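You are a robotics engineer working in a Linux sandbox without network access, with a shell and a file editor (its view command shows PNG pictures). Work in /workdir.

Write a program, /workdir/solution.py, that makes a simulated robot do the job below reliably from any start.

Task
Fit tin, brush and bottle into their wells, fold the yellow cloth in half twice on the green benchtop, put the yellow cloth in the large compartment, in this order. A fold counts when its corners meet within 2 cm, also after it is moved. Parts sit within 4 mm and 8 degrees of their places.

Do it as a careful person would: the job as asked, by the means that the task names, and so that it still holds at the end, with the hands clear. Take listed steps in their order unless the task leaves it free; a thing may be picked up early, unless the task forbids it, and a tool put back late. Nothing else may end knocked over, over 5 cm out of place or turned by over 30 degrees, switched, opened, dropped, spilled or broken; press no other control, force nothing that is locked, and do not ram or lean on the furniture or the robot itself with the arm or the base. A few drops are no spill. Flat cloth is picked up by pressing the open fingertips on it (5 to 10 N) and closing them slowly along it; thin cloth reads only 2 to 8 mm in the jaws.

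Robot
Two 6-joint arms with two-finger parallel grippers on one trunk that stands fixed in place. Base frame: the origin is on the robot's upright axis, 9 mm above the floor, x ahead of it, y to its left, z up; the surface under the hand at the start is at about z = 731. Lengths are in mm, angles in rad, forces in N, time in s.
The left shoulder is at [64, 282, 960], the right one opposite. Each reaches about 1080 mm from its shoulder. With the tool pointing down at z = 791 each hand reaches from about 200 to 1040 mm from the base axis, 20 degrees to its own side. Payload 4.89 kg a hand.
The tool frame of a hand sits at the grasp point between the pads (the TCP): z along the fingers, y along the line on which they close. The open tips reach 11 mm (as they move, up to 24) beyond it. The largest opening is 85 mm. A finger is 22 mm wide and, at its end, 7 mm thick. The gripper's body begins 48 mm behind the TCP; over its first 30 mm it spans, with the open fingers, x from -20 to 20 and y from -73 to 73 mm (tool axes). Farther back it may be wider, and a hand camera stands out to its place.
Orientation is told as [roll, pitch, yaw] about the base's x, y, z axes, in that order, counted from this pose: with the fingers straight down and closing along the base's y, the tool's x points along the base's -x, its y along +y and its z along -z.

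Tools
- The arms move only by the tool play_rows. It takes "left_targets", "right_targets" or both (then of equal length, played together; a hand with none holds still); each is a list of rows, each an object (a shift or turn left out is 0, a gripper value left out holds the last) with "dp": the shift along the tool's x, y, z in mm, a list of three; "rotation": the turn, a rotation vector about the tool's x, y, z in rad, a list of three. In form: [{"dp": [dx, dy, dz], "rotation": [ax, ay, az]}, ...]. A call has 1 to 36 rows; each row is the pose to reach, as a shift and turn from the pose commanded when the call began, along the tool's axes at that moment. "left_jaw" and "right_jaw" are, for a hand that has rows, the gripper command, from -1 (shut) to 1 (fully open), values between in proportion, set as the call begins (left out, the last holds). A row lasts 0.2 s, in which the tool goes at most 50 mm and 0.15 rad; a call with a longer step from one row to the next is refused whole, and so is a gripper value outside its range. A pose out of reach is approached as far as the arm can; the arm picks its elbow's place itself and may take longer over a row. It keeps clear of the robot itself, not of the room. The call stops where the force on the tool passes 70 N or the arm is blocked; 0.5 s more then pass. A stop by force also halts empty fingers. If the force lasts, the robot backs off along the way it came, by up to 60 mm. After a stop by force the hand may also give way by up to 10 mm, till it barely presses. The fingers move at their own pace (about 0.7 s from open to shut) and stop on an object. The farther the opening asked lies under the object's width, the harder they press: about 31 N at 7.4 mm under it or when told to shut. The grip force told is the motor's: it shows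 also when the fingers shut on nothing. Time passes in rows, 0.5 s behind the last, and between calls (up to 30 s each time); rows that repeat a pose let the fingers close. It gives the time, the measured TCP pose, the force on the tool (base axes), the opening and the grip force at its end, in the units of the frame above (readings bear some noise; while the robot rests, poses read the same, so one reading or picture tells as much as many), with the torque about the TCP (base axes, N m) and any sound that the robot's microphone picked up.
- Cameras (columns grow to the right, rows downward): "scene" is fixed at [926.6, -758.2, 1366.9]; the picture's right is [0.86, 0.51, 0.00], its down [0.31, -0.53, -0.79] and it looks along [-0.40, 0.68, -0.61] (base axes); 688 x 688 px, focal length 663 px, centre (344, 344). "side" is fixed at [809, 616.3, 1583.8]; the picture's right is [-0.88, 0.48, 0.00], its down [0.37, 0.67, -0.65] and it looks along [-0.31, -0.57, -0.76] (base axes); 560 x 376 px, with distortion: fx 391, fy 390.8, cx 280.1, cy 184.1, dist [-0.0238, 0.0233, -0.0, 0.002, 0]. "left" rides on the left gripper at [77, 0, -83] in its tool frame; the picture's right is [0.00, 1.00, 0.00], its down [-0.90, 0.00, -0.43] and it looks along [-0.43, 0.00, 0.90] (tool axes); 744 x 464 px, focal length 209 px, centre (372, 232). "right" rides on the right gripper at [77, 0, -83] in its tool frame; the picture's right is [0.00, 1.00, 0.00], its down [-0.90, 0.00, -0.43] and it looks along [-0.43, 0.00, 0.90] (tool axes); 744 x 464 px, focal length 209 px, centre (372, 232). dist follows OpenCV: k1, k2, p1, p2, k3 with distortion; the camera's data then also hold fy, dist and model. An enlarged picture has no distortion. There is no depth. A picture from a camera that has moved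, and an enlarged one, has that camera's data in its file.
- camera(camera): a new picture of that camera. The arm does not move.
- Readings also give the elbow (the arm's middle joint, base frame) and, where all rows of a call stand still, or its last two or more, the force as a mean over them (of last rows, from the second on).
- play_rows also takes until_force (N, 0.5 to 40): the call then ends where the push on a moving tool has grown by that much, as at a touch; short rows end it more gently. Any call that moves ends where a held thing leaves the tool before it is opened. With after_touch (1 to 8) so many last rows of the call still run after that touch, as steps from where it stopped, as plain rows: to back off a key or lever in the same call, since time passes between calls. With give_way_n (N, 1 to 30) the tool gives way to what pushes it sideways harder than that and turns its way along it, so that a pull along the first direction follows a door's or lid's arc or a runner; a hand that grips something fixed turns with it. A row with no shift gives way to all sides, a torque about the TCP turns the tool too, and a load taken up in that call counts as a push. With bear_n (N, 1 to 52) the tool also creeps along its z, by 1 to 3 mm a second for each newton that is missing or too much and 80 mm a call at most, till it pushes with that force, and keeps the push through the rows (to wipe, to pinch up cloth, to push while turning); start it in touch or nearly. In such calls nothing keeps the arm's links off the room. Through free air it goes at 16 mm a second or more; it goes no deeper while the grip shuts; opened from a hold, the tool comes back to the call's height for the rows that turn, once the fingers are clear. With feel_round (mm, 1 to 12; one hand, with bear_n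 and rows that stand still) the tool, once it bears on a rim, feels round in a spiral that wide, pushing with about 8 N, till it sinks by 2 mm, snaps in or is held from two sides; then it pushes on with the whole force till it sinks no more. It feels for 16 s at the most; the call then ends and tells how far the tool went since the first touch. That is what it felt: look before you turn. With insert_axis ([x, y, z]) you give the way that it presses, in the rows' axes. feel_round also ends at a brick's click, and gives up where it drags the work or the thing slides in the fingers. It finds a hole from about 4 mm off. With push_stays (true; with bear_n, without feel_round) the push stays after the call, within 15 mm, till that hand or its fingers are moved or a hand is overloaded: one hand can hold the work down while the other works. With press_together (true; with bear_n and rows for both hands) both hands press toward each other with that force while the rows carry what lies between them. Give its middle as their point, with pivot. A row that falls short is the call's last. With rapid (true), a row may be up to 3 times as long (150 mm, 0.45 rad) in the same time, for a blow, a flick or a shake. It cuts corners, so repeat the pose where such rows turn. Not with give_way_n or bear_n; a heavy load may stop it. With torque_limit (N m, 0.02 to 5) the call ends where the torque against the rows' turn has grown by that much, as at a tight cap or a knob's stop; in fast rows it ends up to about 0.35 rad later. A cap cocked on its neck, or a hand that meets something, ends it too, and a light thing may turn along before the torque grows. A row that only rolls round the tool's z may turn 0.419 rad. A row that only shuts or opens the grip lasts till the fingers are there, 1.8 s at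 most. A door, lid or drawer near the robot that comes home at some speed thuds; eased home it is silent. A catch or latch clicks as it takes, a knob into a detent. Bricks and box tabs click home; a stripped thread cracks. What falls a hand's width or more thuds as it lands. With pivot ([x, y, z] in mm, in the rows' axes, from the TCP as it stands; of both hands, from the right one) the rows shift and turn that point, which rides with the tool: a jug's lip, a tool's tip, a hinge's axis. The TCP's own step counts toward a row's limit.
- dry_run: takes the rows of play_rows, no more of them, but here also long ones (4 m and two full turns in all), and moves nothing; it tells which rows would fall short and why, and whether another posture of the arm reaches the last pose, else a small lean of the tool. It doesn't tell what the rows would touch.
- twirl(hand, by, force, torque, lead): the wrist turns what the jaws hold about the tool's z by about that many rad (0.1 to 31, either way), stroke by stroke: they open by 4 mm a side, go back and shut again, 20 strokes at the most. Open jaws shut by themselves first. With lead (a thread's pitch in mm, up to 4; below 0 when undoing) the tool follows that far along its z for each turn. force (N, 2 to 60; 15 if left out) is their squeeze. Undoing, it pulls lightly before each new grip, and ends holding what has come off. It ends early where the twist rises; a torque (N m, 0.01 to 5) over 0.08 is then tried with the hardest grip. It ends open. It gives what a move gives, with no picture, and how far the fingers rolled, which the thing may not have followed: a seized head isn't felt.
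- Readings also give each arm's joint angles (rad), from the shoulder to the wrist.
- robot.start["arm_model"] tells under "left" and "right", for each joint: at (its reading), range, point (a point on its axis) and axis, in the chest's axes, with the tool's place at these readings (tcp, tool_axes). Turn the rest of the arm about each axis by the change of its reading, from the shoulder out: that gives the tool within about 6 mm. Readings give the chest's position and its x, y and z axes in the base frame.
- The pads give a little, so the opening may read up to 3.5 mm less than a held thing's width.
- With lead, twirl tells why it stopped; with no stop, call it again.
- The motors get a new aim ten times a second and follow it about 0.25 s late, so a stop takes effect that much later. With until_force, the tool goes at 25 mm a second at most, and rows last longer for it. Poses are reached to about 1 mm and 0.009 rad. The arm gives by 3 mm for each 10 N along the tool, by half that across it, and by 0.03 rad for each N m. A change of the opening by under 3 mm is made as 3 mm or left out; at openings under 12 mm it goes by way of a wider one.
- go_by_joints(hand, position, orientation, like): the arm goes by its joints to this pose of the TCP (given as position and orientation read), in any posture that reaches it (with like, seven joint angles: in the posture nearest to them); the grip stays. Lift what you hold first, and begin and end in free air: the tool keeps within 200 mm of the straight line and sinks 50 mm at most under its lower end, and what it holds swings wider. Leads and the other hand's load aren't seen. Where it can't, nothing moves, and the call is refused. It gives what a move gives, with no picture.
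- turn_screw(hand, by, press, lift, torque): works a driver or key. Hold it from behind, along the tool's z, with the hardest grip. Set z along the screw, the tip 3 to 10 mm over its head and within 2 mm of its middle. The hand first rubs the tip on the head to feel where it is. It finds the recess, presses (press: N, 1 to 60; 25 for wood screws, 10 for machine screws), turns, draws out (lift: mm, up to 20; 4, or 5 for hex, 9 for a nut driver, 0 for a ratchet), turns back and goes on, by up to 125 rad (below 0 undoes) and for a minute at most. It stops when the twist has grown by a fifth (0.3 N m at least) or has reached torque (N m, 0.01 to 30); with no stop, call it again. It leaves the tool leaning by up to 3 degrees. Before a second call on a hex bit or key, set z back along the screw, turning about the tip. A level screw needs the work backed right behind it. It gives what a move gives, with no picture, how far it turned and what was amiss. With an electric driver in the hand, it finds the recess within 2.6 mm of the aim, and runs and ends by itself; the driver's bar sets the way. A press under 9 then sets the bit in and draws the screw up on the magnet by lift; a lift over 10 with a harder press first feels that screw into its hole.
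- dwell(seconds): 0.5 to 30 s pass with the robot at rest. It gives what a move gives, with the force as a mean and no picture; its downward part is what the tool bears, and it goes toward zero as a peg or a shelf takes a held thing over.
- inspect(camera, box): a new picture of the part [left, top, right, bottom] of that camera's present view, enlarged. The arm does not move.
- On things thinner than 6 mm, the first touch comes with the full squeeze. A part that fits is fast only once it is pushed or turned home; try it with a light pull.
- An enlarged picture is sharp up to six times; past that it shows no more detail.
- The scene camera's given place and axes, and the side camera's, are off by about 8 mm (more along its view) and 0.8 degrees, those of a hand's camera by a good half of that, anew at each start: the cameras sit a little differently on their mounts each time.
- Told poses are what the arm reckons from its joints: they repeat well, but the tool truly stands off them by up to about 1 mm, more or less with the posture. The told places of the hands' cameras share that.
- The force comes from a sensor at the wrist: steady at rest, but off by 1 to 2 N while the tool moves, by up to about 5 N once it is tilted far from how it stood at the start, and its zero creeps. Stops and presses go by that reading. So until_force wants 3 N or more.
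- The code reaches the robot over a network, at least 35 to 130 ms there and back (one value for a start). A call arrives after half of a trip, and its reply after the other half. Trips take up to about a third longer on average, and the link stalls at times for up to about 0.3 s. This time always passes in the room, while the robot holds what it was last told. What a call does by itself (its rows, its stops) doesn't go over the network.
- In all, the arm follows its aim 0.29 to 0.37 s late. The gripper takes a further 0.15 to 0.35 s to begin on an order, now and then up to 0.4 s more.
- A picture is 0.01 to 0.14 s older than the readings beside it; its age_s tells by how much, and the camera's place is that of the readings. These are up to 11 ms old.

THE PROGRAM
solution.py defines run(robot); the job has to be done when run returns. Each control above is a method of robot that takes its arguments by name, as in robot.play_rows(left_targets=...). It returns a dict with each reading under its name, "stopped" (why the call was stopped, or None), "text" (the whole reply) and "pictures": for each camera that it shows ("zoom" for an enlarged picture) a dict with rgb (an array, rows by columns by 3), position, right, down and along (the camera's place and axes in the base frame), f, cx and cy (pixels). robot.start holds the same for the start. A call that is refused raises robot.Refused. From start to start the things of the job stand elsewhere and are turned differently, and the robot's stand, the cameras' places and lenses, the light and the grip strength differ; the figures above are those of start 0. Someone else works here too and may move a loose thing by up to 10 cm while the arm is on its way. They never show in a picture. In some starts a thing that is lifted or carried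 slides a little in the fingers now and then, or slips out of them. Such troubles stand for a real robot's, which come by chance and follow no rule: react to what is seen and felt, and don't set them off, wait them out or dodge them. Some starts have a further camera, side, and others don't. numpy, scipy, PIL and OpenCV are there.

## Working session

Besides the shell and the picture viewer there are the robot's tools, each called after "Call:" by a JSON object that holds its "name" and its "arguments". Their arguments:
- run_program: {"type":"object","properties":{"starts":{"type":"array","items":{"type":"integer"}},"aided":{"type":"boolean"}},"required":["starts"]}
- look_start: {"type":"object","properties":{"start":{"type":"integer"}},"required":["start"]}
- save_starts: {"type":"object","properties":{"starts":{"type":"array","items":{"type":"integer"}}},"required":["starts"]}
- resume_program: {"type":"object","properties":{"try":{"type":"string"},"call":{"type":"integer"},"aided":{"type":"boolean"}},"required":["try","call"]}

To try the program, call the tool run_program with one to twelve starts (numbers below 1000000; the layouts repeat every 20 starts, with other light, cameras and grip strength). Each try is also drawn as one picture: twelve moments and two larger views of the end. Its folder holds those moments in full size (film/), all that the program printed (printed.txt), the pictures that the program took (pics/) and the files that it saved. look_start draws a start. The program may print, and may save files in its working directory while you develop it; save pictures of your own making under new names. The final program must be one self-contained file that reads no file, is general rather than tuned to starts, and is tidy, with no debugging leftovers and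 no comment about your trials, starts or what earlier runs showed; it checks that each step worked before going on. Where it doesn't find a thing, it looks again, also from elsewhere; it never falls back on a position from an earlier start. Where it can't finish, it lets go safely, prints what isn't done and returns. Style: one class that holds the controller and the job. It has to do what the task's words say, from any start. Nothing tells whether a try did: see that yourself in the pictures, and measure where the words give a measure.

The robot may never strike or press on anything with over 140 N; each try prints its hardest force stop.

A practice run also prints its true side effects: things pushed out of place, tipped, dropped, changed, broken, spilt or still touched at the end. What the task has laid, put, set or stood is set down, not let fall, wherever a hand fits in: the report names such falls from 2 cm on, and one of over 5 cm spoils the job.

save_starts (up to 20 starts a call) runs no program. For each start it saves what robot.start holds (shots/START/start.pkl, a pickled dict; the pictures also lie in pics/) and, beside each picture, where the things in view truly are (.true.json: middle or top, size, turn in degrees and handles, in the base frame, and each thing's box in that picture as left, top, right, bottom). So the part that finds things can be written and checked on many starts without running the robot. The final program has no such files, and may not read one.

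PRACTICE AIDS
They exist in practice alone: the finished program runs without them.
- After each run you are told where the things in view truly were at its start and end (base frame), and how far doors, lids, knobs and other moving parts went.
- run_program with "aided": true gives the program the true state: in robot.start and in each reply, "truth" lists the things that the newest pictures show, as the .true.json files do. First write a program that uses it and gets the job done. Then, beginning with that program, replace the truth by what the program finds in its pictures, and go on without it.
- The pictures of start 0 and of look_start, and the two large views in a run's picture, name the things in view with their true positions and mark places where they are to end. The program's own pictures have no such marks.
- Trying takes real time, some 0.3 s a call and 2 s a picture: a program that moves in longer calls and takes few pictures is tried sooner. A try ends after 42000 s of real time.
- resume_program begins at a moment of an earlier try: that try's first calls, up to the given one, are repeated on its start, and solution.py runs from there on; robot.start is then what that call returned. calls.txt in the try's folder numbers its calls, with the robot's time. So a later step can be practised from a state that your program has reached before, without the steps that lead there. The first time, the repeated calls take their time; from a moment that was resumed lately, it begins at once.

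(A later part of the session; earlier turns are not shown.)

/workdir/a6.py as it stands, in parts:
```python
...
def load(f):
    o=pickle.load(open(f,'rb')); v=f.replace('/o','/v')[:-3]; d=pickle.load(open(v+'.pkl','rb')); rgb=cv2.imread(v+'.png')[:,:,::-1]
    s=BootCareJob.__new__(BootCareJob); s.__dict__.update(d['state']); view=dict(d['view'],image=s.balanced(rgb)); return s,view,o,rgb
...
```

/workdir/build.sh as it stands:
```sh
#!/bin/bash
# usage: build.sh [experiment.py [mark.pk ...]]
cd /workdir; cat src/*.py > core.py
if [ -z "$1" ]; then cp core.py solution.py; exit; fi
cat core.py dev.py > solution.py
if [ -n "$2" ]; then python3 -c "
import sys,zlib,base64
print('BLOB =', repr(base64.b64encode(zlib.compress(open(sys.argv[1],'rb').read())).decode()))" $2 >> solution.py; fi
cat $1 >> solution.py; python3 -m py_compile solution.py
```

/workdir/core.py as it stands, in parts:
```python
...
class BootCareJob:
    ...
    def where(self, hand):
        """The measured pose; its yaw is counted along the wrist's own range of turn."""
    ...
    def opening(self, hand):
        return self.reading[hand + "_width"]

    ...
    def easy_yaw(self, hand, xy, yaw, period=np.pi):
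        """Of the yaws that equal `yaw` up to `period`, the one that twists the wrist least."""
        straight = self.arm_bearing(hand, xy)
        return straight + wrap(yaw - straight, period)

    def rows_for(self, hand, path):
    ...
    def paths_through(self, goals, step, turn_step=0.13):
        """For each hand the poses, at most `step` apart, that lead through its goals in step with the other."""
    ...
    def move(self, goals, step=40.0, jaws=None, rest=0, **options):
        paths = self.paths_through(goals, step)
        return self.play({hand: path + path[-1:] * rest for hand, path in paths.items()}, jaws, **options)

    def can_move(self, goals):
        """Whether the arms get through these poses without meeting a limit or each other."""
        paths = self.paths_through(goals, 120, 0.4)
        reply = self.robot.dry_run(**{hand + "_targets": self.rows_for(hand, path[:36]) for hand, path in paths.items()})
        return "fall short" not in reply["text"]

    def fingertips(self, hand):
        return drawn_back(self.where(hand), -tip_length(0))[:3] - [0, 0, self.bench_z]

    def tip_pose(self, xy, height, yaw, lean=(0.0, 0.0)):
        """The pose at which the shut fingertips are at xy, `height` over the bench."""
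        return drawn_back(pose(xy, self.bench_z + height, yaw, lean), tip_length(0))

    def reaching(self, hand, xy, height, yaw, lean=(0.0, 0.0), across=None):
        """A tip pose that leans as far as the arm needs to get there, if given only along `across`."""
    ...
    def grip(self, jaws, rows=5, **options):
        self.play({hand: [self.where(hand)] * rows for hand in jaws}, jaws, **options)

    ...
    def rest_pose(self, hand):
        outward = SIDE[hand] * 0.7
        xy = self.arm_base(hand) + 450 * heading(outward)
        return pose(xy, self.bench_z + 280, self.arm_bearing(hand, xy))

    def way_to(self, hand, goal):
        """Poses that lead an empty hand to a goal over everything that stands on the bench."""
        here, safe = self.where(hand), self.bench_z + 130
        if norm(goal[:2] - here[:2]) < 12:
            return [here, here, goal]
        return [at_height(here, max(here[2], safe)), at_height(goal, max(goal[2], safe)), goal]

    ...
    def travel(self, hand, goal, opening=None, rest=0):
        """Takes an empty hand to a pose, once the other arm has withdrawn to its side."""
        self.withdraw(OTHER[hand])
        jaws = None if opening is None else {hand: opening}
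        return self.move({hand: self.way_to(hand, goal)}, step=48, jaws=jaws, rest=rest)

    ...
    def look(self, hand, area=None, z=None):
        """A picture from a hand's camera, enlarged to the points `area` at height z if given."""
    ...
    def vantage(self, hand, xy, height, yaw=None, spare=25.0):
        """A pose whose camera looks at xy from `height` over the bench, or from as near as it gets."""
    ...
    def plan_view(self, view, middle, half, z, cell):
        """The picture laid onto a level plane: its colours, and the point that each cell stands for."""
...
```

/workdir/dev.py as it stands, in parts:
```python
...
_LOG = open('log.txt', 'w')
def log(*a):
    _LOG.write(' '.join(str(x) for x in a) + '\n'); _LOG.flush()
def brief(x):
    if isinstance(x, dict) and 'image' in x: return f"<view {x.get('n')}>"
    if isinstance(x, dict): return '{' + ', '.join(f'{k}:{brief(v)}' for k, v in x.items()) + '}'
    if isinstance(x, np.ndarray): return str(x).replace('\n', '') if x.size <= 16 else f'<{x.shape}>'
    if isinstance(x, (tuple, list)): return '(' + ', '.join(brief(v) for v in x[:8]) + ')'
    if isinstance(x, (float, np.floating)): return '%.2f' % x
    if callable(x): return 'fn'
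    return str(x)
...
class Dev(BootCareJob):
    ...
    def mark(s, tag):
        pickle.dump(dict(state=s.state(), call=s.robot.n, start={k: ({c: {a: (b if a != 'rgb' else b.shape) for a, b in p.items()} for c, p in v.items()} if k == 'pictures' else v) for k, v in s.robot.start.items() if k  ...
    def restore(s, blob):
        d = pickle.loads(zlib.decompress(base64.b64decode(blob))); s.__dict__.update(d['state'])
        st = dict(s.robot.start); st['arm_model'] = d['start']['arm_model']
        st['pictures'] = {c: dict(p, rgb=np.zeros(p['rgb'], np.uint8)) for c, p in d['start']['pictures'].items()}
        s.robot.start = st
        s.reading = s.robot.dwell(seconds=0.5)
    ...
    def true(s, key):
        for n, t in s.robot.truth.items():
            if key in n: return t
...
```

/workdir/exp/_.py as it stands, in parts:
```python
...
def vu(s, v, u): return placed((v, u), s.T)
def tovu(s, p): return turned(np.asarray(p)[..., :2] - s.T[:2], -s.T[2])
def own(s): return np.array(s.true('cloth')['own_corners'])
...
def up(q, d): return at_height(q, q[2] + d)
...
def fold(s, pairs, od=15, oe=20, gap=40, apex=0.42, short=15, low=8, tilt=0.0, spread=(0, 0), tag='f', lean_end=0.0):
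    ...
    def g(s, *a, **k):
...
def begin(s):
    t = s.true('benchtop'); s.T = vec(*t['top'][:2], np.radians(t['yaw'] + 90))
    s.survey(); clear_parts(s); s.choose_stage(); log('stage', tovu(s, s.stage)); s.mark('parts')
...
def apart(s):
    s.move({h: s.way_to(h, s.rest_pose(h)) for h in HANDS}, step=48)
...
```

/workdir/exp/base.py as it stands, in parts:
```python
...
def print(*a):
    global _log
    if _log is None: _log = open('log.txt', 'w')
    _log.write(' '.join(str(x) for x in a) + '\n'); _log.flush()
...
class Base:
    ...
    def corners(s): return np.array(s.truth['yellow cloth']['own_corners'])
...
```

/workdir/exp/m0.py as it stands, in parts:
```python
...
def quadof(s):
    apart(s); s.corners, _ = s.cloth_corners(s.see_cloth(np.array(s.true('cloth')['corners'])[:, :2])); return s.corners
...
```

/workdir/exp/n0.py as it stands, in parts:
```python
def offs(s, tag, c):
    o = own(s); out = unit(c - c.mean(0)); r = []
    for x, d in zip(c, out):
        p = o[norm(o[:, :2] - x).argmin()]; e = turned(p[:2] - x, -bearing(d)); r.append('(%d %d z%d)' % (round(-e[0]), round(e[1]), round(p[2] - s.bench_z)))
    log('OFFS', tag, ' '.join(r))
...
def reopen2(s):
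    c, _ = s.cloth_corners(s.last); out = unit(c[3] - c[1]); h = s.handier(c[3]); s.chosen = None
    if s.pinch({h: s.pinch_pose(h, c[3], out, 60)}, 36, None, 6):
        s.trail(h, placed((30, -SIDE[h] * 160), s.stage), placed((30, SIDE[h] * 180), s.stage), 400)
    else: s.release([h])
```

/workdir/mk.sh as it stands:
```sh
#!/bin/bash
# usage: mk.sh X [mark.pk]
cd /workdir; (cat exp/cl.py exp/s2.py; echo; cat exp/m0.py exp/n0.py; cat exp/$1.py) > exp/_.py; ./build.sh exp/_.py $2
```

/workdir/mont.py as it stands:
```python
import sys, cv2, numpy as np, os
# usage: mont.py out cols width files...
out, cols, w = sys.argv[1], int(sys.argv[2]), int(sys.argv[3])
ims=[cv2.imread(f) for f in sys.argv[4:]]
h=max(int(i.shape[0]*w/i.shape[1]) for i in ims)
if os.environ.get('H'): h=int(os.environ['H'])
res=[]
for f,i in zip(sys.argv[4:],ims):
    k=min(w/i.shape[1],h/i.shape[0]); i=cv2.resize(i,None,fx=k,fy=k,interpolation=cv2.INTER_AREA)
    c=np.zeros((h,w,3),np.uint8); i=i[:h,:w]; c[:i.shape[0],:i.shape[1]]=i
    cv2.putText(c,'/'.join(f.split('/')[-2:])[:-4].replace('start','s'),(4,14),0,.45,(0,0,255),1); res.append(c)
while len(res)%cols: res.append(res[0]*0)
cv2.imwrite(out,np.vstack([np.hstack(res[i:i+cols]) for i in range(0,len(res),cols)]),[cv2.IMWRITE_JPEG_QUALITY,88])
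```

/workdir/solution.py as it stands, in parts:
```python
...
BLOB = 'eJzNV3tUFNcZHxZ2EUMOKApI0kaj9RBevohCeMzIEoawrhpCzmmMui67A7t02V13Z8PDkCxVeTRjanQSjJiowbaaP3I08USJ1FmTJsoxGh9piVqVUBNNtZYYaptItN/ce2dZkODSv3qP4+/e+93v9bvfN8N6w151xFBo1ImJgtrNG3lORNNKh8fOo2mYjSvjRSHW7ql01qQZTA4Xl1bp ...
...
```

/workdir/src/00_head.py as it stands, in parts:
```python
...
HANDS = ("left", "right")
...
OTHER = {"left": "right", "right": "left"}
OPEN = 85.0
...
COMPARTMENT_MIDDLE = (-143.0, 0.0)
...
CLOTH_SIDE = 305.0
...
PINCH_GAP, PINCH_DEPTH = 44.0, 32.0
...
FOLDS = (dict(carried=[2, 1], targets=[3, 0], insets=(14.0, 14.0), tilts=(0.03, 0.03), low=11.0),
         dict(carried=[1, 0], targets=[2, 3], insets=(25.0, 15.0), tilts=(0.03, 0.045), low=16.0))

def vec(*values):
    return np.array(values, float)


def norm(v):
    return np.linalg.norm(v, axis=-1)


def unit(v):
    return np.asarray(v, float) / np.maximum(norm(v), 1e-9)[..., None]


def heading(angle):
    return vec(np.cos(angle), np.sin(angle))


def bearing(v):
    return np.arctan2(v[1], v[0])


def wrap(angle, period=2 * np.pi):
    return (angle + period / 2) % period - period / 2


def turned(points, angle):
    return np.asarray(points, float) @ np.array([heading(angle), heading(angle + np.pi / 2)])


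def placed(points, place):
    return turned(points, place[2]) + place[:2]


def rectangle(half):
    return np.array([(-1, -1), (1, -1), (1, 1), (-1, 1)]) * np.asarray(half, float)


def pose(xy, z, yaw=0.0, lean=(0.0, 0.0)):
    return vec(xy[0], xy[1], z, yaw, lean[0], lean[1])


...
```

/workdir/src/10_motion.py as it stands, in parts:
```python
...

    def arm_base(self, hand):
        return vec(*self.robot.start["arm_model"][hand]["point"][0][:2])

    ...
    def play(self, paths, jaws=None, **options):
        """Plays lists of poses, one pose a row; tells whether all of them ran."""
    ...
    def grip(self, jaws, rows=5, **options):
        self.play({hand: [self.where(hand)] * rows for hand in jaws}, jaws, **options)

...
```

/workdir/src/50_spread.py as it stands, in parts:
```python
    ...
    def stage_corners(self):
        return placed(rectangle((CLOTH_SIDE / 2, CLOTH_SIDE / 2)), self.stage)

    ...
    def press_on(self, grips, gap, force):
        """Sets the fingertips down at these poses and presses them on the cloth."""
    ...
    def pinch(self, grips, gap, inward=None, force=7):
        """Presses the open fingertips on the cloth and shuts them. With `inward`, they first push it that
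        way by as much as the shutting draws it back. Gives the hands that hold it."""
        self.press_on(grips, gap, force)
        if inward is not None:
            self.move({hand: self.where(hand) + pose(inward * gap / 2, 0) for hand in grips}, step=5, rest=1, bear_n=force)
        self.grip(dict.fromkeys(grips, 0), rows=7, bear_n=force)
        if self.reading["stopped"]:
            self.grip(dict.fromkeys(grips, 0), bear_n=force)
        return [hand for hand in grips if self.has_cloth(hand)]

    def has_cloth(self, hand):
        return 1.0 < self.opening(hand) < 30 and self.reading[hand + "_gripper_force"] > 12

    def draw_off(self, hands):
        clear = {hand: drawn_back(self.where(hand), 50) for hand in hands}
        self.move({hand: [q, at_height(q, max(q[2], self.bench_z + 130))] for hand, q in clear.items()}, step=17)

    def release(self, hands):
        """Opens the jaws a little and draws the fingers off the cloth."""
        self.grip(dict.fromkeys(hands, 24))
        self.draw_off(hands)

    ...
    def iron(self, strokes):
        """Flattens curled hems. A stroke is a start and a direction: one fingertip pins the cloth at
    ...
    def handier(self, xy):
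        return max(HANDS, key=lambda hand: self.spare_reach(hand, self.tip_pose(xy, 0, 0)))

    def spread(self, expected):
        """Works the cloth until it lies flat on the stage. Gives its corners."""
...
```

```bash
cd /workdir && cat > src/60_fold.py <<'E'

    # ------------------------------------------------------ folding the cloth

    def fold_paths(self, fold, hands, carried, targets, splays):
        """For each hand the pinch near its corner and the arc from there to its target."""
        way = unit((targets - carried).sum(axis=0))
        across = turned(way, np.pi / 2)
        paths = {}
        for i, (hand, inward) in enumerate(zip(hands, (across, -across))):
            start = carried[i] + fold["insets"][i] * inward + PINCH_DEPTH * way
            end = targets[i] + fold["insets"][i] * inward - PINCH_DEPTH * way
            yaw = self.easy_yaw(hand, start + CLOTH_SIDE / 3 * way, bearing(inward), 2 * np.pi)
            lean, apex = splays[i] * inward, 0.42 * norm(end - start)
            arc = ((0.03, 25), (0.3, 0.85 * apex), (0.5, apex), (0.7, 0.75 * apex), (0.9, 35), (1, fold["low"]))
            paths[hand] = [self.reaching(hand, start - PINCH_GAP / 2 * way, 0, yaw, lean + fold["tilts"][i] * way, across)]
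            paths[hand] += [self.reaching(hand, start + share * (end - start), height, yaw, lean) for share, height in arc]
        return paths

    def plan_fold(self, fold, carried, targets):
        """Paths along which the two arms get past each other, with the hands as upright as can be."""
        for splay in (0.0, 0.3, 0.4, 0.5, 0.6)[int(norm(carried[0] - carried[1]) < 250):]:
            for share in (0.8, 0.5, 0.2):
                for hands in (HANDS, HANDS[::-1]):
                    paths = self.fold_paths(fold, hands, carried, targets, (splay * share, splay * (1 - share)))
                    approaches = self.approaches({hand: path[0] for hand, path in paths.items()})
                    if self.can_move({hand: approaches[hand] + paths[hand] for hand in HANDS}):
                        return paths
        return None

    def corner_shift(self, hand, corner, way, outward):
        """How far the cloth's corner, whose hems face along `way` and `outward`, lies from where it was."""
        view = self.look(hand, rectangle((75, 75)) + corner, self.bench_z)
        colours, points = self.plan_view(view, corner, 75, self.bench_z + 5, 1.0)
        tints = self.tints(colours)
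        cloth = ndimage.binary_opening(tints["warm"] & (tints["yellowness"] > 0.3), iterations=2)
        axes = np.array([way, outward])
        cells, shift = (points[cloth] - corner) @ axes.T, np.zeros(2)
        cells = cells[cells.max(axis=1) < 35]
        for axis in (0, 1, 0, 1):
            lanes = np.round(cells[:, 1 - axis] - shift[1 - axis])
            shift[axis] = np.median([cells[lanes == lane, axis].max(initial=-99) for lane in range(-36, -12)])
        return shift @ axes if abs(shift).max() < 32 else np.zeros(2)

    def fold_over(self, fold, corners):
        """Lays two corners of the cloth, one in each hand, on the other two. Tells whether both got there."""
        carried, targets = corners[fold["carried"]], corners[fold["targets"]]
        way = unit((targets - carried).sum(axis=0))
        self.move({hand: self.way_to(hand, self.rest_pose(hand)) for hand in HANDS}, step=48)
        paths = self.plan_fold(fold, carried, targets)
        if paths is None:
            return False
        for attempt in range(3):
            grips = {hand: path[0] + pose(6 * attempt * way, 0) for hand, path in paths.items() if not self.has_cloth(hand)}
            if grips:
                self.pinch(grips, PINCH_GAP, way)
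        self.move({hand: path[1] for hand, path in paths.items()}, step=6, rest=2)
        carrying = all(map(self.has_cloth, HANDS)) and self.move({hand: path[2:5] for hand, path in paths.items()}, 15, rest=2)
        if carrying:
            for hand, target, side in zip(paths, targets, (-1, 1)):
                shift = self.corner_shift(hand, target, way, turned(way, side * np.pi / 2))
                paths[hand] = [q + pose(shift, 0) for q in paths[hand]]
            carrying = self.move({hand: path[5:] for hand, path in paths.items()}, step=15, rest=1)
        if not carrying:
            self.move({hand: path[1] for hand, path in paths.items()}, step=15)
            self.release(HANDS)
            return False
        ends = {hand: self.fingertips(hand)[:2] for hand in paths}
        self.grip(dict.fromkeys(HANDS, 20))
        self.move({hand: path[-1] + pose((PINCH_DEPTH + 4) * way, -4) for hand, path in paths.items()}, step=5)
        self.draw_off(HANDS)
        strokes = [(end - 18 * way, way) for end in ends.values()]
        self.iron(dict(zip(ends, strokes)) if fold is FOLDS[0] else {"left": strokes[1]})
        return True

    def look_at_stack(self, corners):
        """A close view of the folded cloth's open corner."""
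        outward = unit(corners[3] - corners[1])
        hand = self.handier(corners[3])
        yaw = self.easy_yaw(hand, corners[3], bearing(-outward), 2 * np.pi)
        self.travel(hand, self.vantage(hand, corners[3] + 25 * outward, 200, yaw), OPEN, rest=2)
        return self.look(hand, placed(rectangle((75, 75)), vec(*(corners[3] - 25 * outward), yaw)), self.bench_z + 8)

    def slide(self, start, shift):
        """Slides the top layer of the folded cloth along under the shut fingertips."""
        hand = self.handier(start)
        self.press_on({hand: self.tip_pose(start, 8, self.easy_yaw(hand, start, bearing(shift) + np.pi / 2))}, 0, force=4)
        self.move({hand: self.where(hand) + pose(shift, 0)}, step=3, rest=2, bear_n=4)
        self.draw_off([hand])

    def stow(self, corners):
        """Takes the folded cloth by its closed corner and draws it over the rim into the large compartment."""
        outward = unit(corners[1] - corners[3])
        hold = corners[1] - 18 * outward
        yaw = self.easy_yaw("right", hold, bearing(outward), 2 * np.pi)
        middle = vec(*placed(COMPARTMENT_MIDDLE, self.box), self.box[2])
        if self.pinch({"right": self.tip_pose(hold, 0, yaw)}, 60):
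            self.move({"right": [self.tip_pose(hold, 45, yaw)] + [
                self.tip_pose(placed((ahead, aside), middle), height, yaw + wrap(self.box[2] + turn - yaw))
                for ahead, aside, height, turn in STOWING_WAY]}, step=15, rest=1)
        self.release(["right"])
E
python3 - <<'E'
p='/workdir/src/00_head.py'; t=open(p).read()
t=t.replace('''

def vec(''','''
# The closed corner's way around the compartment's middle: ahead, aside, height and turn. The cloth
# trails along the near wall and is then swung square.
STOWING_WAY = ((-45, 230, 55, -1.5), (-50, 120, 62, -1.5), (-45, -95, 70, -1.4), (20, -98, 62, -1.0),
               (66, -72, 40, -0.75), (68, -68, 16, -0.75))


def vec(''',1)
open(p,'w').write(t)
E
cat > exp/q0.py <<'E'
def after(name, g):
    f = getattr(Dev, name)
    def w(s, *a, **k):
        r = f(s, *a, **k); g(s, r, *a); return r
    setattr(Dev, name, w)
def before(name, g):
    f = getattr(Dev, name)
    def w(s, *a, **k):
        g(s, *a); return f(s, *a, **k)
    setattr(Dev, name, w)
def R(s, tag):
    if getattr(s, 'folding', 0): (rel if s.folding > 1 else rel1)(s, tag)
def _bf(s, fold, c):
    s.folding = 1 if fold is FOLDS[0] else 2
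    if s.folding == 1: o = own(s)[:, :2]; s.order = [int(norm(o - c[i]).argmin()) for i in (3, 2, 1, 0)]; offs(s, 'flat', c)
    s.own0 = own(s)
before('fold_over', _bf)
after('fold_over', lambda s, r, *a: R(s, 'fold%d' % s.folding) if r else log('LOST'))
after('plan_fold', lambda s, r, *a: log('plan', None if r is None else brief((list(r), [norm(p[1][4:]) for p in r.values()]))))
after('pinch', lambda s, r, G, *a: getattr(s, 'folding', 0) and (log('WIDTHS', [s.opening(h) for h in G]), R(s, 'pinch')))
def _cs(s, r, hand, corner, *a):
    i = norm(s.own0[:, :2] - corner).argmin(); log('  shift', hand, turned(r, -s.T[2]).round(1), 'true', turned(own(s)[i, :2] - corner, -s.T[2]).round(1), 'moved', turned((own(s) - s.own0)[i, :2], -s.T[2]).round(1))
after('corner_shift', _cs)
before('grip', lambda s, jaws, *a: list(jaws.values()) == [20, 20] and R(s, 'down'))
before('iron', lambda s, *a: R(s, 'released'))
after('slide', lambda s, r, start, shift: (log('  slide', turned(shift, -s.T[2]).round()), R(s, 'slid')))
after('stow', lambda s, r, *a: R(s, 'stowed'))
after('look_at_stack', lambda s, r, c: (pickle.dump(dict(corners=c, own=own(s)[s.order], outline=s.last), open(f'k{s.robot.n:03d}.pk', 'wb')), log('STACK', s.robot.n)))
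def true_tidy(s, c):
    for _ in range(3):
        s.look_at_stack(c); o = own(s)[s.order][:, :2]; err = o[:3].mean(0) - o[3]
        if not 7 < norm(err) < 50: return
        s.slide(o[3] + 40 * unit(c[1] - c[3]), err)
E
cat > exp/q1.py <<'E'
@guarded
def run(s):
    s.restore(BLOB) if 'BLOB' in globals() else begin(s)
    expected = s.heap
    for cycle in range(5):
        s.folding = 0; s.k = 0
        c = s.corners = s.spread(expected) if cycle or 'BLOB' not in globals() else s.corners
        s.mark(f'flat{cycle}')
        s.fold_over(FOLDS[0], c); c = quadof(s)
        if abs(norm(c[0] - c[1]) - 160) < 20:
            s.mark(f'once{cycle}'); s.fold_over(FOLDS[1], c); c = quadof(s); s.mark(f'twice{cycle}')
            if abs(norm(c - np.roll(c, 1, 0)) - 160).max() < 30:
                true_tidy(s, c); c = quadof(s); s.stow(c); c = quadof(s); true_tidy(s, c); s.mark(f'boxed{cycle}')
        if s.reading['time'] > 1050 and 'BLOB' not in globals(): break
        s.folding = 0; s.picks = ''; reopen2(s); expected = s.stage_corners()
        if 'BLOB' in globals(): quadof(s); break
E
sed -i 's#exp/m0.py exp/n0.py;#exp/m0.py exp/n0.py exp/q0.py;#' mk.sh; ./mk.sh q1 runs/020_start0/mark_flat.pk
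```

```text
(no output)
```

Call:
{"name": "resume_program", "arguments": {"try": "020_start0", "call": 259, "aided": true}}

```text
start 0: the program ran to its end; ended at 1090 s after 144 calls; force stops 0; side effects: none; picture: runs/048_start0/film.png
truly, at the start (base frame, mm): red balm tin middle [557.0, 405.0, 743.0], turned 30.0 degrees; boot brush middle [581.0, 296.0, 745.0], turned 75.0 degrees; small oil bottle middle [532.0, 163.0, 764.0], turned -27.0 degrees; yellow cloth middle [764.0, 230.0, 752.0], its own corners [[713.0, 371.0, 736.0], [737.0, 219.0, 731.0], [889.0, 146.0, 731.0], [675.0, 188.0, 731.0]], 28% lying open; green benchtop top [816.0, -4.0, 731.0], turned -86.0 degrees; large compartment top [644.0, -351.0, 735.0], turned -86.0 degrees; black care box middle [684.0, -348.0, 746.0], turned -86.0 degrees
truly, at the end (base frame, mm): red balm tin middle [557.0, 405.0, 743.0], turned 30.0 degrees; boot brush middle [476.0, 543.0, 745.0], turned 35.0 degrees; small oil bottle middle [576.0, 549.0, 764.0], turned 20.0 degrees; yellow cloth middle [692.0, 74.0, 747.0], its own corners [[753.0, 86.0, 733.0], [739.0, -21.0, 731.0], [626.0, 2.0, 736.0], [681.0, 196.0, 731.0]], 33% lying open; green benchtop top [816.0, -4.0, 731.0], turned -86.0 degrees; large compartment top [644.0, -351.0, 735.0], turned -86.0 degrees
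```

```bash
cd /workdir && cut -c1-200 runs/048_start0/log.txt; ls runs/048_start0
```

```text
MARK flat0 call 1
OFFS flat (4 -1 z7) (-2 -4 z0) (8 7 z9) (6 6 z11)
plan ((left, right), (0.00, 0.00))
[8 762s] pinch: (-37 -119 0) (-26 183 10) (-310 190 9) (-317 -111 6) open 0.93 top 14.799999999999955 | l(-26 174 1) w1.6 F[0 0 7] r(-36 -104 1) w2.3 F[-1 -1  7]
WIDTHS [1.6, 2.3]
REL pinch (0 0 10) (284 -7 11) (280 -9 1) (0 0 7)
  shift left [-1.7  0.4] true [-4.3 -8.7] moved [-4.   0.3]
  shift right [ 2.1 -0.3] true [2.4 3.6] moved [0. 0.]
REL down (0 0 10) (34 3 21) (35 -5 10) (0 0 7)
REL released (0 0 9) (17 8 1) (12 0 19) (0 0 4)
  iron
REL fold1 (0 0 6) (6 4 6) (9 -1 17) (0 0 3)
SEE [34 808s] (-312 -112 16) (-304 196 5) (-310 193 5) (-321 -111 2) open 0.51 quad [314. 156. 316. 153.] stray 6 [6. 4. 4. 4.] [7, 17, 305, 306, 309, 309]
MARK once0 call 34
plan ((left, right), (0.24, 0.06))
[42 831s] pinch: (-310 -84 21) (-302 203 5) (-308 200 6) (-306 -86 3) open 0.48 top 21.799999999999955 | l(-189 -86 3) w8.5 F[0 2 6] r(-304 -84 6) w3.6 F[2 0 8]
WIDTHS [8.5, 3.6]
REL pinch (0 0 7) (6 4 6) (-2 -285 22) (2 -287 4) xy 290 3d 290
  shift left [1.7 4.3] true [-144.8    7.7] moved [2.5 6.8]
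  shift right [-0.3  8.1] true [1.1 3.2] moved [1.5 6.9]
   TEXT 49 ['right hand(row 7: the arm would meet the other arm; short by 4.0 mm and 0.0 rad)']
REL down (0 0 7) (7 4 6) (8 -40 41) (12 -41 23) xy 45 3d 56
   TEXT 51 ['right hand(row 3: the arm would meet the other arm; short by 3.0 mm and 0.0 rad)']
REL released (0 0 5) (6 5 4) (3 6 5) (3 -16 16) xy 22 3d 24
  iron
REL fold2 (0 0 4) (6 4 3) (4 5 4) (-3 -10 17) xy 16 3d 21
SEE [68 882s] (-304 221 3) (-302 220 2) (-308 217 3) (-311 207 16) open 0.26 quad [158. 160. 156. 157.] stray 13 [-0.  3.  1.  9.] [2, 6, 7, 17, 21, 21]
MARK twice0 call 68
STACK 71
  slide [ 6. 13.]
REL slid (0 0 3) (6 4 3) (4 5 4) (-2 -10 17) xy 15 3d 20
STACK 80
  slide [ 5. 13.]
REL slid (0 0 4) (6 4 3) (4 5 4) (-3 -10 17) xy 16 3d 21
STACK 89
  slide [ 6. 13.]
REL slid (0 0 4) (6 4 3) (4 5 4) (-1 -9 17) xy 14 3d 20
SEE [99 973s] (-296 234 3) (-294 233 2) (-300 229 3) (-301 220 16) open 0.27 quad [159. 161. 155. 156.] stray 14 [0. 3. 1. 8.] [2, 6, 7, 16, 20, 20]
[104 996s] pinch: (-286 225 3) (-285 225 2) (-295 223 3) (-291 198 17) open 0.23 top 33.799999999999955 | l(-361 740 255) w84.8 F[0 0 0] r(-176 72 1) w4.0 F[ 1 -1  7]
WIDTHS [4.0]
REL pinch (0 0 4) (9 2 3) (8 2 4) (3 -24 18) xy 27 3d 31
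REL stowed (0 0 4) (9 3 3) (7 4 4) (2 -22 17) xy 26 3d 29
SEE [111 1010s] (-287 226 3) (-285 226 2) (-295 223 3) (-292 200 16) open 0.25 quad [165. 148. 139. 163.] stray 9 [ 3. -3.  7.  7.] [2, 8, 10, 26, 29, 30]
STACK 113
  slide [ 3. 25.]
REL slid (0 0 5) (8 3 3) (7 3 5) (2 -16 17) xy 20 3d 24
STACK 120
  slide [ 3. 18.]
REL slid (0 0 4) (8 2 3) (7 3 5) (2 -11 17) xy 14 3d 20
STACK 127
  slide [ 3. 13.]
REL slid (0 0 4) (7 4 3) (7 3 5) (1 -11 17) xy 15 3d 21
MARK boxed0 call 132
  pinch  [2.0]
  trail
SEE [144 1089s] (-56 94 1) (-77 -11 0) (-189 19 4) (-120 208 0) open 0.33 quad [199. 180. 281. 103.] stray 34 [ 7. 27. -8. 29.] 
END 1089.4 real 823.2061793804169 cpu 2.180462792
calls.txt
film
film.png
k071.pk
k080.pk
k089.pk
k113.pk
k120.pk
k127.pk
log.txt
mark_boxed0.pk
mark_flat0.pk
mark_once0.pk
mark_twice0.pk
o034.pk
o068.pk
o099.pk
o111.pk
o144.pk
pics
printed.txt
solution.py
t008.png
t009.png
t042.png
t043.png
t104.png
v013.pkl
v013.png
v014.pkl
v014.png
v033.pkl
v033.png
v034.pkl
v034.png
v047.pkl
v047.png
v048.pkl
v048.png
v067.pkl
v067.png
v068.pkl
v068.png
v071.pkl
v071.png
v080.pkl
v080.png
v089.pkl
v089.png
v098.pkl
v098.png
v099.pkl
v099.png
v110.pkl
v110.png
v111.pkl
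v111.png
v113.pkl
v113.png
v120.pkl
v120.png
v127.pkl
v127.png
v143.pkl
v143.png
v144.pkl
v144.png
```

```bash
cd /workdir && R=runs/048_start0; H=380 python3 mont.py view/m.jpg 3 500 $R/v068.png $R/v071.png $R/v089.png $R/t104.png $R/v111.png $R/v127.png; sed -n 72,80p $R/calls.txt | cut -c1-250; grep -n -i "stop\|left the" $R/calls.txt | tail -5 | cut -c1-200
```

```text
72 179.3 s dry_run
73 185.2 s play_rows
74 187.2 s play_rows
75 189.1 s play_rows
76 196.0 s play_rows
77 201.3 s play_rows
78 204.8 s play_rows
79 209.6 s play_rows
80 212.3 s play_rows
```

View /workdir/view/m.jpg

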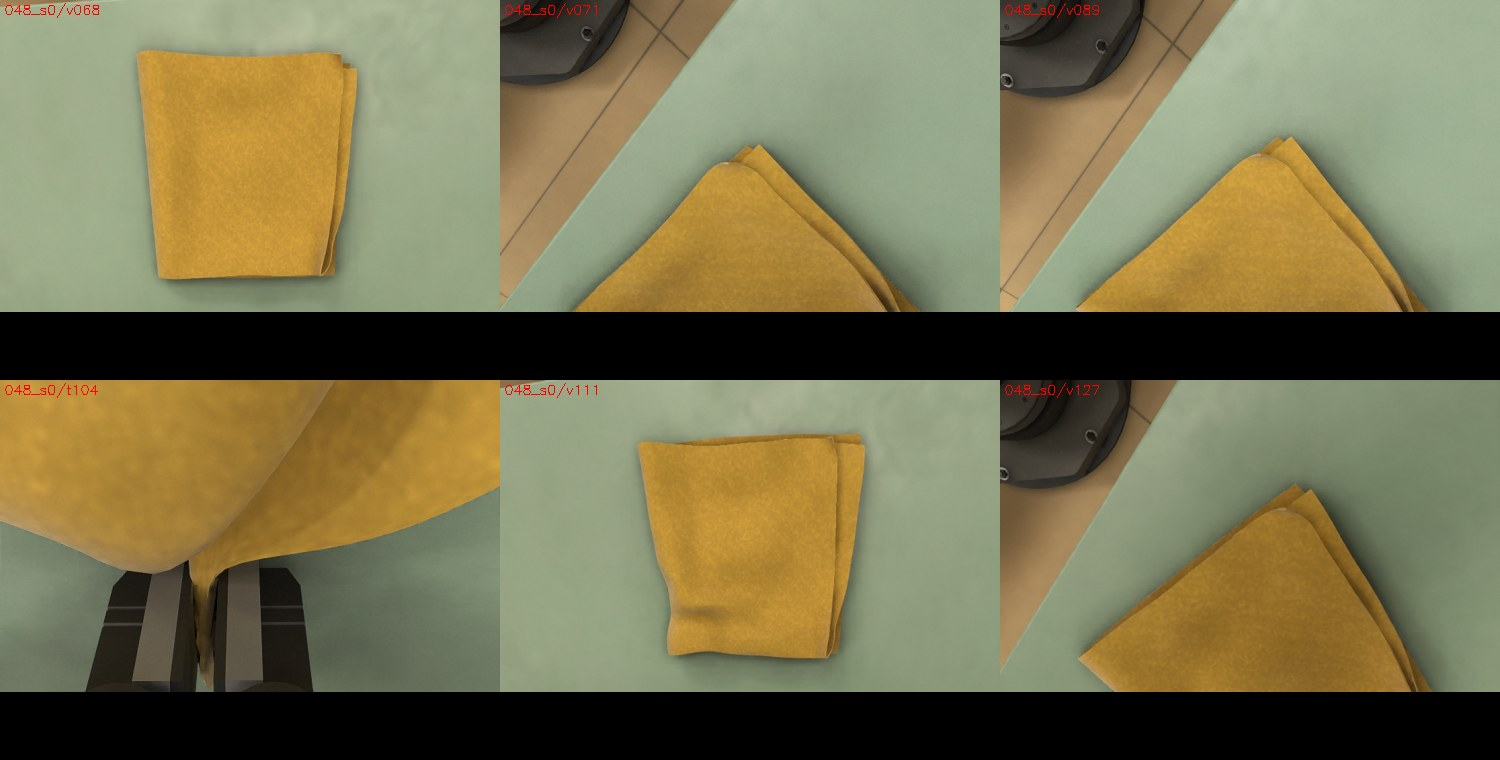

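```bash
cd /workdir && cat > exp/r1.py <<'E'
@guarded
def run(s):
    s.restore(BLOB); log(s.robot.start['arm_model']['right']['range'], s.T); apart(s)
    a = s.T[2]; V = heading(a)
    for u0 in (-60, -20):
      for face in HANDS:
        top = OTHER[face]
        for lean in (0.8, 1.0, 1.2, 1.4):
            for y0 in (-np.pi / 2,):
                arc = [(k, 50 * np.sin(np.pi * k)) for k in np.linspace(0, 1, 7)]
                P = {face: [s.tip_pose(vu(s, -348, u0 + 14 + 280 * k), 5 + z, a + y0 + np.pi * k, lean * V) for k, z in arc]}
                P[top] = [s.tip_pose(vu(s, -237, u0 + 32 + 245 * k), 5 + z, s.easy_yaw(top, vu(s, -237, 90), a + np.pi, 2 * np.pi)) for k, z in arc]
                for h in HANDS: P[h] = [up(P[h][0], 150)] + P[h]
                def short(goals):
                    paths = s.paths_through(goals, 120, 0.4)
                    t = s.robot.dry_run(**{hand + "_targets": s.rows_for(hand, path[:36]) for hand, path in paths.items()})['text']
                    return 'ok' if 'fall short' not in t else str(len(paths[face])) + ' ' + ' '.join(l[:170] for l in t.split('\n') if 'fall short' in l)
                log(u0, face, lean, '| alone', short({face: P[face]}), '| both', short(P))
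E
./mk.sh r1 runs/020_start0/mark_flat.pk
```

```text
(no output)
```

Call:
{"name": "resume_program", "arguments": {"try": "020_start0", "call": 259, "aided": true}}

```text
start 0: the program ran to its end; ended at 749 s after 34 calls; force stops 0; side effects: none; picture: runs/049_start0/film.png
truly, at the start (base frame, mm): red balm tin middle [557.0, 405.0, 743.0], turned 30.0 degrees; boot brush middle [581.0, 296.0, 745.0], turned 75.0 degrees; small oil bottle middle [532.0, 163.0, 764.0], turned -27.0 degrees; yellow cloth middle [764.0, 230.0, 752.0], its own corners [[713.0, 371.0, 736.0], [737.0, 219.0, 731.0], [889.0, 146.0, 731.0], [675.0, 188.0, 731.0]], 28% lying open; green benchtop top [816.0, -4.0, 731.0], turned -86.0 degrees; large compartment top [644.0, -351.0, 735.0], turned -86.0 degrees; black care box middle [684.0, -348.0, 746.0], turned -86.0 degrees
truly, at the end (base frame, mm): red balm tin middle [557.0, 405.0, 743.0], turned 30.0 degrees; boot brush middle [476.0, 543.0, 745.0], turned 35.0 degrees; small oil bottle middle [576.0, 549.0, 764.0], turned 20.0 degrees; yellow cloth middle [656.0, 23.0, 732.0], its own corners [[818.0, -128.0, 731.0], [797.0, 183.0, 740.0], [498.0, 164.0, 742.0], [507.0, -137.0, 738.0]], 100% lying open; green benchtop top [816.0, -4.0, 731.0], turned -86.0 degrees; large compartment top [644.0, -351.0, 735.0], turned -86.0 degrees
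```

```bash
cd /workdir && cut -c1-420 runs/049_start0/log.txt; python3 - <<'E'
import json,glob,numpy as np
for i in range(20):
    f=glob.glob(f'/workdir/shots/{i}/pics/*scene.true.json')
    d=json.load(open(f[0])); d=d if isinstance(d,list) else d.get('things',d)
    t=[x for x in d if 'benchtop' in x['name']][0]; a=np.radians(t['yaw']+90); T=np.array(t['top'][:2]); V=np.array([np.cos(a),np.sin(a)]); U=np.array([-V[1],V[0]])
    print(i,(T-345*V+90*U).round(),round(np.degrees(a)),end=' | ')
E
```

```text
[[-2.96706, 2.96706], [-1.65806, 1.95477], [0.0, 0.0], [0.03491, 2.86234], [-1.15192, 4.76475], [-2.96706, 2.96706], [-3.05433, 3.05433]] [816.    -4.     0.07]
-60 left 0.8 | alone ok | both ok
-60 left 1.0 | alone 23 left hand would fall short: row 11, 12, 13, 14, 15, 16, 17, 18, 19, 20, 21, 22, 23 (row 11: the arm would meet the robot's body; short by 25.0 mm and 0.0 rad; no clear po | both 25 left hand would fall short: row 13, 14, 15, 16, 17, 18, 19, 20, 21, 22, 23, 24, 25 (row 13: the arm would meet the robot's body; short by 25.0 mm and 0.0 rad; no clear po
-60 left 1.2 | alone 24 left hand would fall short: row 11, 12, 13, 14, 15, 16, 17, 18, 19, 20, 21, 22, 23, 24 (row 11: the arm would meet the robot's body; short by 25.0 mm and 0.0 rad; another | both 25 left hand would fall short: row 12, 13, 14, 15, 16, 17, 18, 19, 20, 21, 22, 23, 24, 25 (row 12: the arm would meet the robot's body; short by 25.0 mm and 0.0 rad; another
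-60 left 1.4 | alone 24 left hand would fall short: row 10, 11, 12, 13, 14, 15, 16, 17, 18, 19, 20, 21, 22, 23, 24 (row 10: the arm would meet the robot's body; short by 27.0 mm and 0.087 rad; n | both 25 left hand would fall short: row 11, 12, 13, 14, 15, 16, 17, 18, 19, 20, 21, 22, 23, 24, 25 (row 11: the arm would meet the robot's body; short by 27.0 mm and 0.122 rad; n
-60 right 0.8 | alone ok | both ok
-60 right 1.0 | alone 20 right hand would fall short: row 8, 9, 10, 11, 12, 13, 17, 18, 19, 20 (row 8: the arm would meet the robot's body; short by 48.0 mm and 0.0 rad; no clear posture reaches  | both 25 right hand would fall short: row 13, 14, 15, 16, 17, 18, 22, 23, 24, 25 (row 13: the arm would meet the robot's body; short by 48.0 mm and 0.0 rad; no clear posture reach
-60 right 1.2 | alone 20 right hand would fall short: row 4, 5, 6, 7, 8, 9, 10, 11, 12, 13, 14, 15, 16, 17, 18, 19, 20 (row 4: the arm would meet the robot's body; short by 67.0 mm and 0.14 rad;  | both 25 right hand would fall short: row 7, 8, 9, 10, 11, 12, 13, 14, 15, 16, 17, 18, 19, 20, 21, 22, 23, 24, 25 (row 7: the arm would meet the robot's body; short by 48.0 mm and
-60 right 1.4 | alone 20 right hand would fall short: row 3, 4, 5, 6, 7, 8, 9, 10, 11, 12, 13, 14, 15, 16, 17, 18, 19, 20 (row 3: the arm would meet the robot's body; short by 13.0 mm and 0.035 r | both 25 right hand would fall short: row 6, 7, 8, 9, 10, 11, 12, 13, 14, 15, 16, 17, 18, 19, 20, 21, 22, 23, 24, 25 (row 6: the arm would meet the robot's body; short by 43.0 mm 
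-20 left 0.8 | alone 23 left hand would fall short: row 23 (row 23: the arm would meet the robot's body; short by 4.0 mm and 0.035 rad; no clear posture reaches the last pose from here; it does  | both 25 left hand would fall short: row 25 (row 25: the arm would meet the robot's body; short by 4.0 mm and 0.035 rad; no clear posture reaches the last pose from here; it does 
-20 left 1.0 | alone 23 left hand would fall short: row 11, 12, 13, 14, 15, 16, 17, 18, 19, 20, 21, 22, 23 (row 11: the arm would meet the robot's body; short by 33.0 mm and 0.0 rad; no clear po | both 25 left hand would fall short: row 13, 14, 15, 16, 17, 18, 19, 20, 21, 22, 23, 24, 25 (row 13: the arm would meet the robot's body; short by 33.0 mm and 0.0 rad; no clear po
-20 left 1.2 | alone 24 left hand would fall short: row 11, 12, 13, 14, 15, 16, 17, 18, 19, 20, 21, 22, 23, 24 (row 11: the arm would meet the robot's body; short by 28.0 mm and 0.0 rad; another | both 25 left hand would fall short: row 12, 13, 14, 15, 16, 17, 18, 19, 20, 21, 22, 23, 24, 25 (row 12: the arm would meet the robot's body; short by 28.0 mm and 0.0 rad; another
-20 left 1.4 | alone 24 left hand would fall short: row 10, 11, 12, 13, 14, 15, 16, 17, 18, 19, 20, 21, 22, 23, 24 (row 10: the arm would meet the robot's body; short by 28.0 mm and 0.122 rad; n | both 25 left hand would fall short: row 11, 12, 13, 14, 15, 16, 17, 18, 19, 20, 21, 22, 23, 24, 25 (row 11: the arm would meet the robot's body; short by 29.0 mm and 0.122 rad; n
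-20 right 0.8 | alone ok | both ok
-20 right 1.0 | alone 20 right hand would fall short: row 8, 9, 10, 11, 12, 17, 18, 19, 20 (row 8: the arm would meet the robot's body; short by 47.0 mm and 0.0 rad; no clear posture reaches the  | both 25 right hand would fall short: row 13, 14, 15, 16, 17, 22, 23, 24, 25 (row 13: the arm would meet the robot's body; short by 47.0 mm and 0.0 rad; no clear posture reaches t
-20 right 1.2 | alone 20 right hand would fall short: row 4, 5, 6, 7, 8, 9, 10, 11, 12, 13, 14, 15, 16, 17, 18, 19, 20 (row 4: the arm would meet the robot's body; short by 43.0 mm and 0.087 rad; | both 25 right hand would fall short: row 7, 8, 9, 10, 11, 12, 13, 14, 15, 16, 17, 18, 19, 20, 21, 22, 23, 24, 25 (row 7: the arm would meet the robot's body; short by 23.0 mm and
-20 right 1.4 | alone 20 right hand would fall short: row 3, 4, 5, 6, 7, 8, 9, 10, 11, 12, 13, 14, 15, 16, 17, 18, 19, 20 (row 3: the arm would meet the robot's body; short by 17.0 mm and 0.035 r | both 25 right hand would fall short: row 6, 7, 8, 9, 10, 11, 12, 13, 14, 15, 16, 17, 18, 19, 20, 21, 22, 23, 24, 25 (row 6: the arm would meet the robot's body; short by 48.0 mm 
END 747.2 real 21.33890700340271 cpu 0.531164332
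0 [466.  62.] 4 | 1 [483.   3.] 6 | 2 [ 442. -110.] -13 | 3 [332.  55.] 5 | 4 [462. 144.] 7 | 5 [413. 163.] 12 | 6 [471. 215.] 13 | 7 [311.  89.] 9 | 8 [420.  -8.] -12 | 9 [393. -34.] -6 | 10 [399.  30.] -2 | 11 [455. 125.] 5 | 12 [362. -54.] -6 | 13 [493. -87.] -14 | 14 [424. -91.] -10 | 15 [400. -42.] -9 | 16 [405. 120.] 10 | 17 [369. 125.] 6 | 18 [373. -43.] -7 | 19 [360. 102.] 8 | 
```

View /workdir/start0/pics/000_scene.png

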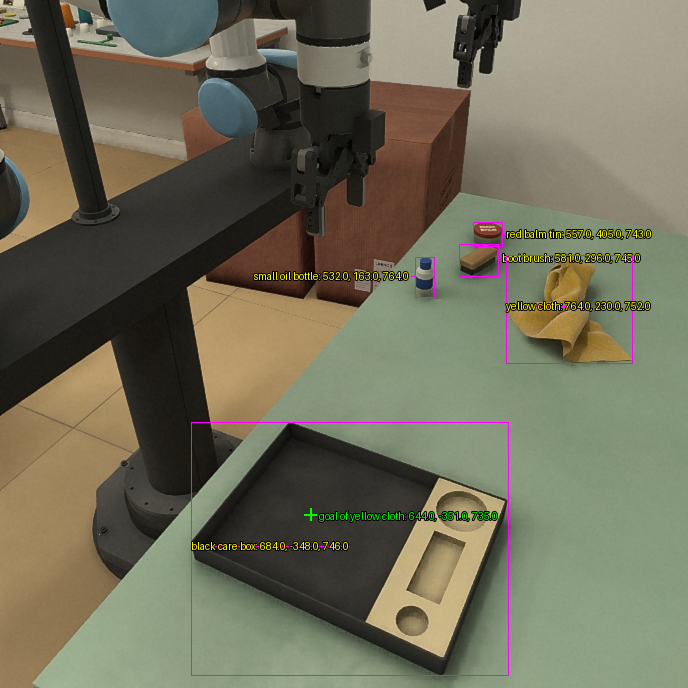

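```bash
cd /workdir && python3 - <<'E'
p='src/50_spread.py'; t=open(p).read()
t=t.replace('''        self.grip(dict.fromkeys(grips, 0), rows=7, bear_n=force)
        if self.reading["stopped"]:
            self.grip(dict.fromkeys(grips, 0), bear_n=force)
''','''        for rows in (7, 4, 4):
            if self.grip(dict.fromkeys(grips, 0), rows, bear_n=force) and all(map(self.squeezes, grips)):
                break
''')
t=t.replace('''self.reading[hand + "_gripper_force"] > 12''','self.squeezes(hand)')
open(p,'w').write(t)
p='src/10_motion.py'; t=open(p).read()
t=t.replace('''    def arm_base(''','''    def squeezes(self, hand):
        return self.reading[hand + "_gripper_force"] > 12

    def arm_base(''')
t=t.replace('''        self.play({hand: [self.where(hand)] * rows''','''        return self.play({hand: [self.where(hand)] * rows''')
open(p,'w').write(t)
p='src/60_fold.py'; t=open(p).read()
a=t.index('            lean, apex ='); b=t.index('        return paths\n')
t=t[:a]+'''            lean, radius = splays[i] * inward, norm(end - start) / 2
            paths[hand] = [self.reaching(hand, start - PINCH_GAP / 2 * way, 0, yaw, lean + fold["tilts"][i] * way, across)]
            paths[hand] += [self.reaching(hand, (start + end) / 2 + ahead * (end - start) / 2,
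                                          max(height * radius, fold["low"]), yaw, lean) for ahead, height in FOLDING_ARC]
'''+t[b:]
t=t.replace('''                    paths = self.fold_paths(fold, hands, carried, targets, (splay * share, splay * (1 - share)))
                    approaches = self.approaches({hand: path[0] for hand, path in paths.items()})
                    if self.can_move({hand: approaches[hand] + paths[hand] for hand in HANDS}):
                        return paths
''','''                    splays = (splay * share, splay * (1 - share))
                    tight = self.fold_paths(fold, hands, carried, targets + 3 * unit(targets[::-1] - targets), splays)
                    approaches = self.approaches({hand: path[0] for hand, path in tight.items()})
                    if self.can_move({hand: approaches[hand] + tight[hand] for hand in HANDS}):
                        return self.fold_paths(fold, hands, carried, targets, splays)
''')
t=t.replace('path[2:5]','path[2:-2]').replace('path[5:]','path[-2:]')
open(p,'w').write(t)
p='src/00_head.py'; t=open(p).read()
t=t.replace('''
# The closed corner's way''','''
# The fingertips' way around the crease, ahead and up, in lengths of the flap.
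FOLDING_ARC = ((-0.94, 0.2), (-0.4, 0.74), (0.0, 1.0), (0.45, 0.89), (0.8, 0.57), (0.95, 0.3), (1.0, 0.0))

# The closed corner's way''')
open(p,'w').write(t)
p='exp/q0.py'; t=open(p).read()
a=t.index('def true_tidy')
t=t[:a]+'''def true_tidy(s, c):
    for _ in range(2):
        s.look_at_stack(c); o = own(s)[s.order][:, :2]; err = o[:3].mean(0) - o[3]
        if not 7 < norm(err) < 50: return
        s.slide(o[3] + 40 * unit(c[1] - c[3]), err * 1.3)
def base(s): return 'base (%d %d)' % tuple(tovu(s, own(s)[s.order[0]]).round())
_R = R
def R(s, tag):
    if getattr(s, 'folding', 0): _LOG.write(''); _R(s, tag); log('     ', base(s))
'''
open(p,'w').write(t)
E
sed -i "s/        if s.reading\['time'\] > 1050 and 'BLOB' not in globals(): break/        if s.reading['time'] > 1050 or 'BLOB' in globals(): break/" exp/q1.py
./mk.sh q1 runs/020_start0/mark_flat.pk
```

```text
(no output)
```

Call:
{"name": "resume_program", "arguments": {"try": "020_start0", "call": 259, "aided": true}}

```text
start 0: the program ran to its end; ended at 981 s after 109 calls; force stops 0; side effects: none; picture: runs/050_start0/film.png
truly, at the start (base frame, mm): red balm tin middle [557.0, 405.0, 743.0], turned 30.0 degrees; boot brush middle [581.0, 296.0, 745.0], turned 75.0 degrees; small oil bottle middle [532.0, 163.0, 764.0], turned -27.0 degrees; yellow cloth middle [764.0, 230.0, 752.0], its own corners [[713.0, 371.0, 736.0], [737.0, 219.0, 731.0], [889.0, 146.0, 731.0], [675.0, 188.0, 731.0]], 28% lying open; green benchtop top [816.0, -4.0, 731.0], turned -86.0 degrees; large compartment top [644.0, -351.0, 735.0], turned -86.0 degrees; black care box middle [684.0, -348.0, 746.0], turned -86.0 degrees
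truly, at the end (base frame, mm): red balm tin middle [557.0, 405.0, 743.0], turned 30.0 degrees; boot brush middle [476.0, 543.0, 745.0], turned 35.0 degrees; small oil bottle middle [576.0, 549.0, 764.0], turned 20.0 degrees; yellow cloth middle [625.0, -362.0, 743.0], its own corners [[546.0, -299.0, 735.0], [571.0, -325.0, 748.0], [556.0, -303.0, 740.0], [560.0, -315.0, 763.0]], 24% lying open; green benchtop top [816.0, -4.0, 731.0], turned -86.0 degrees; large compartment top [644.0, -351.0, 735.0], turned -86.0 degrees; black care box middle [683.0, -348.0, 746.0], turned -86.0 degrees
```

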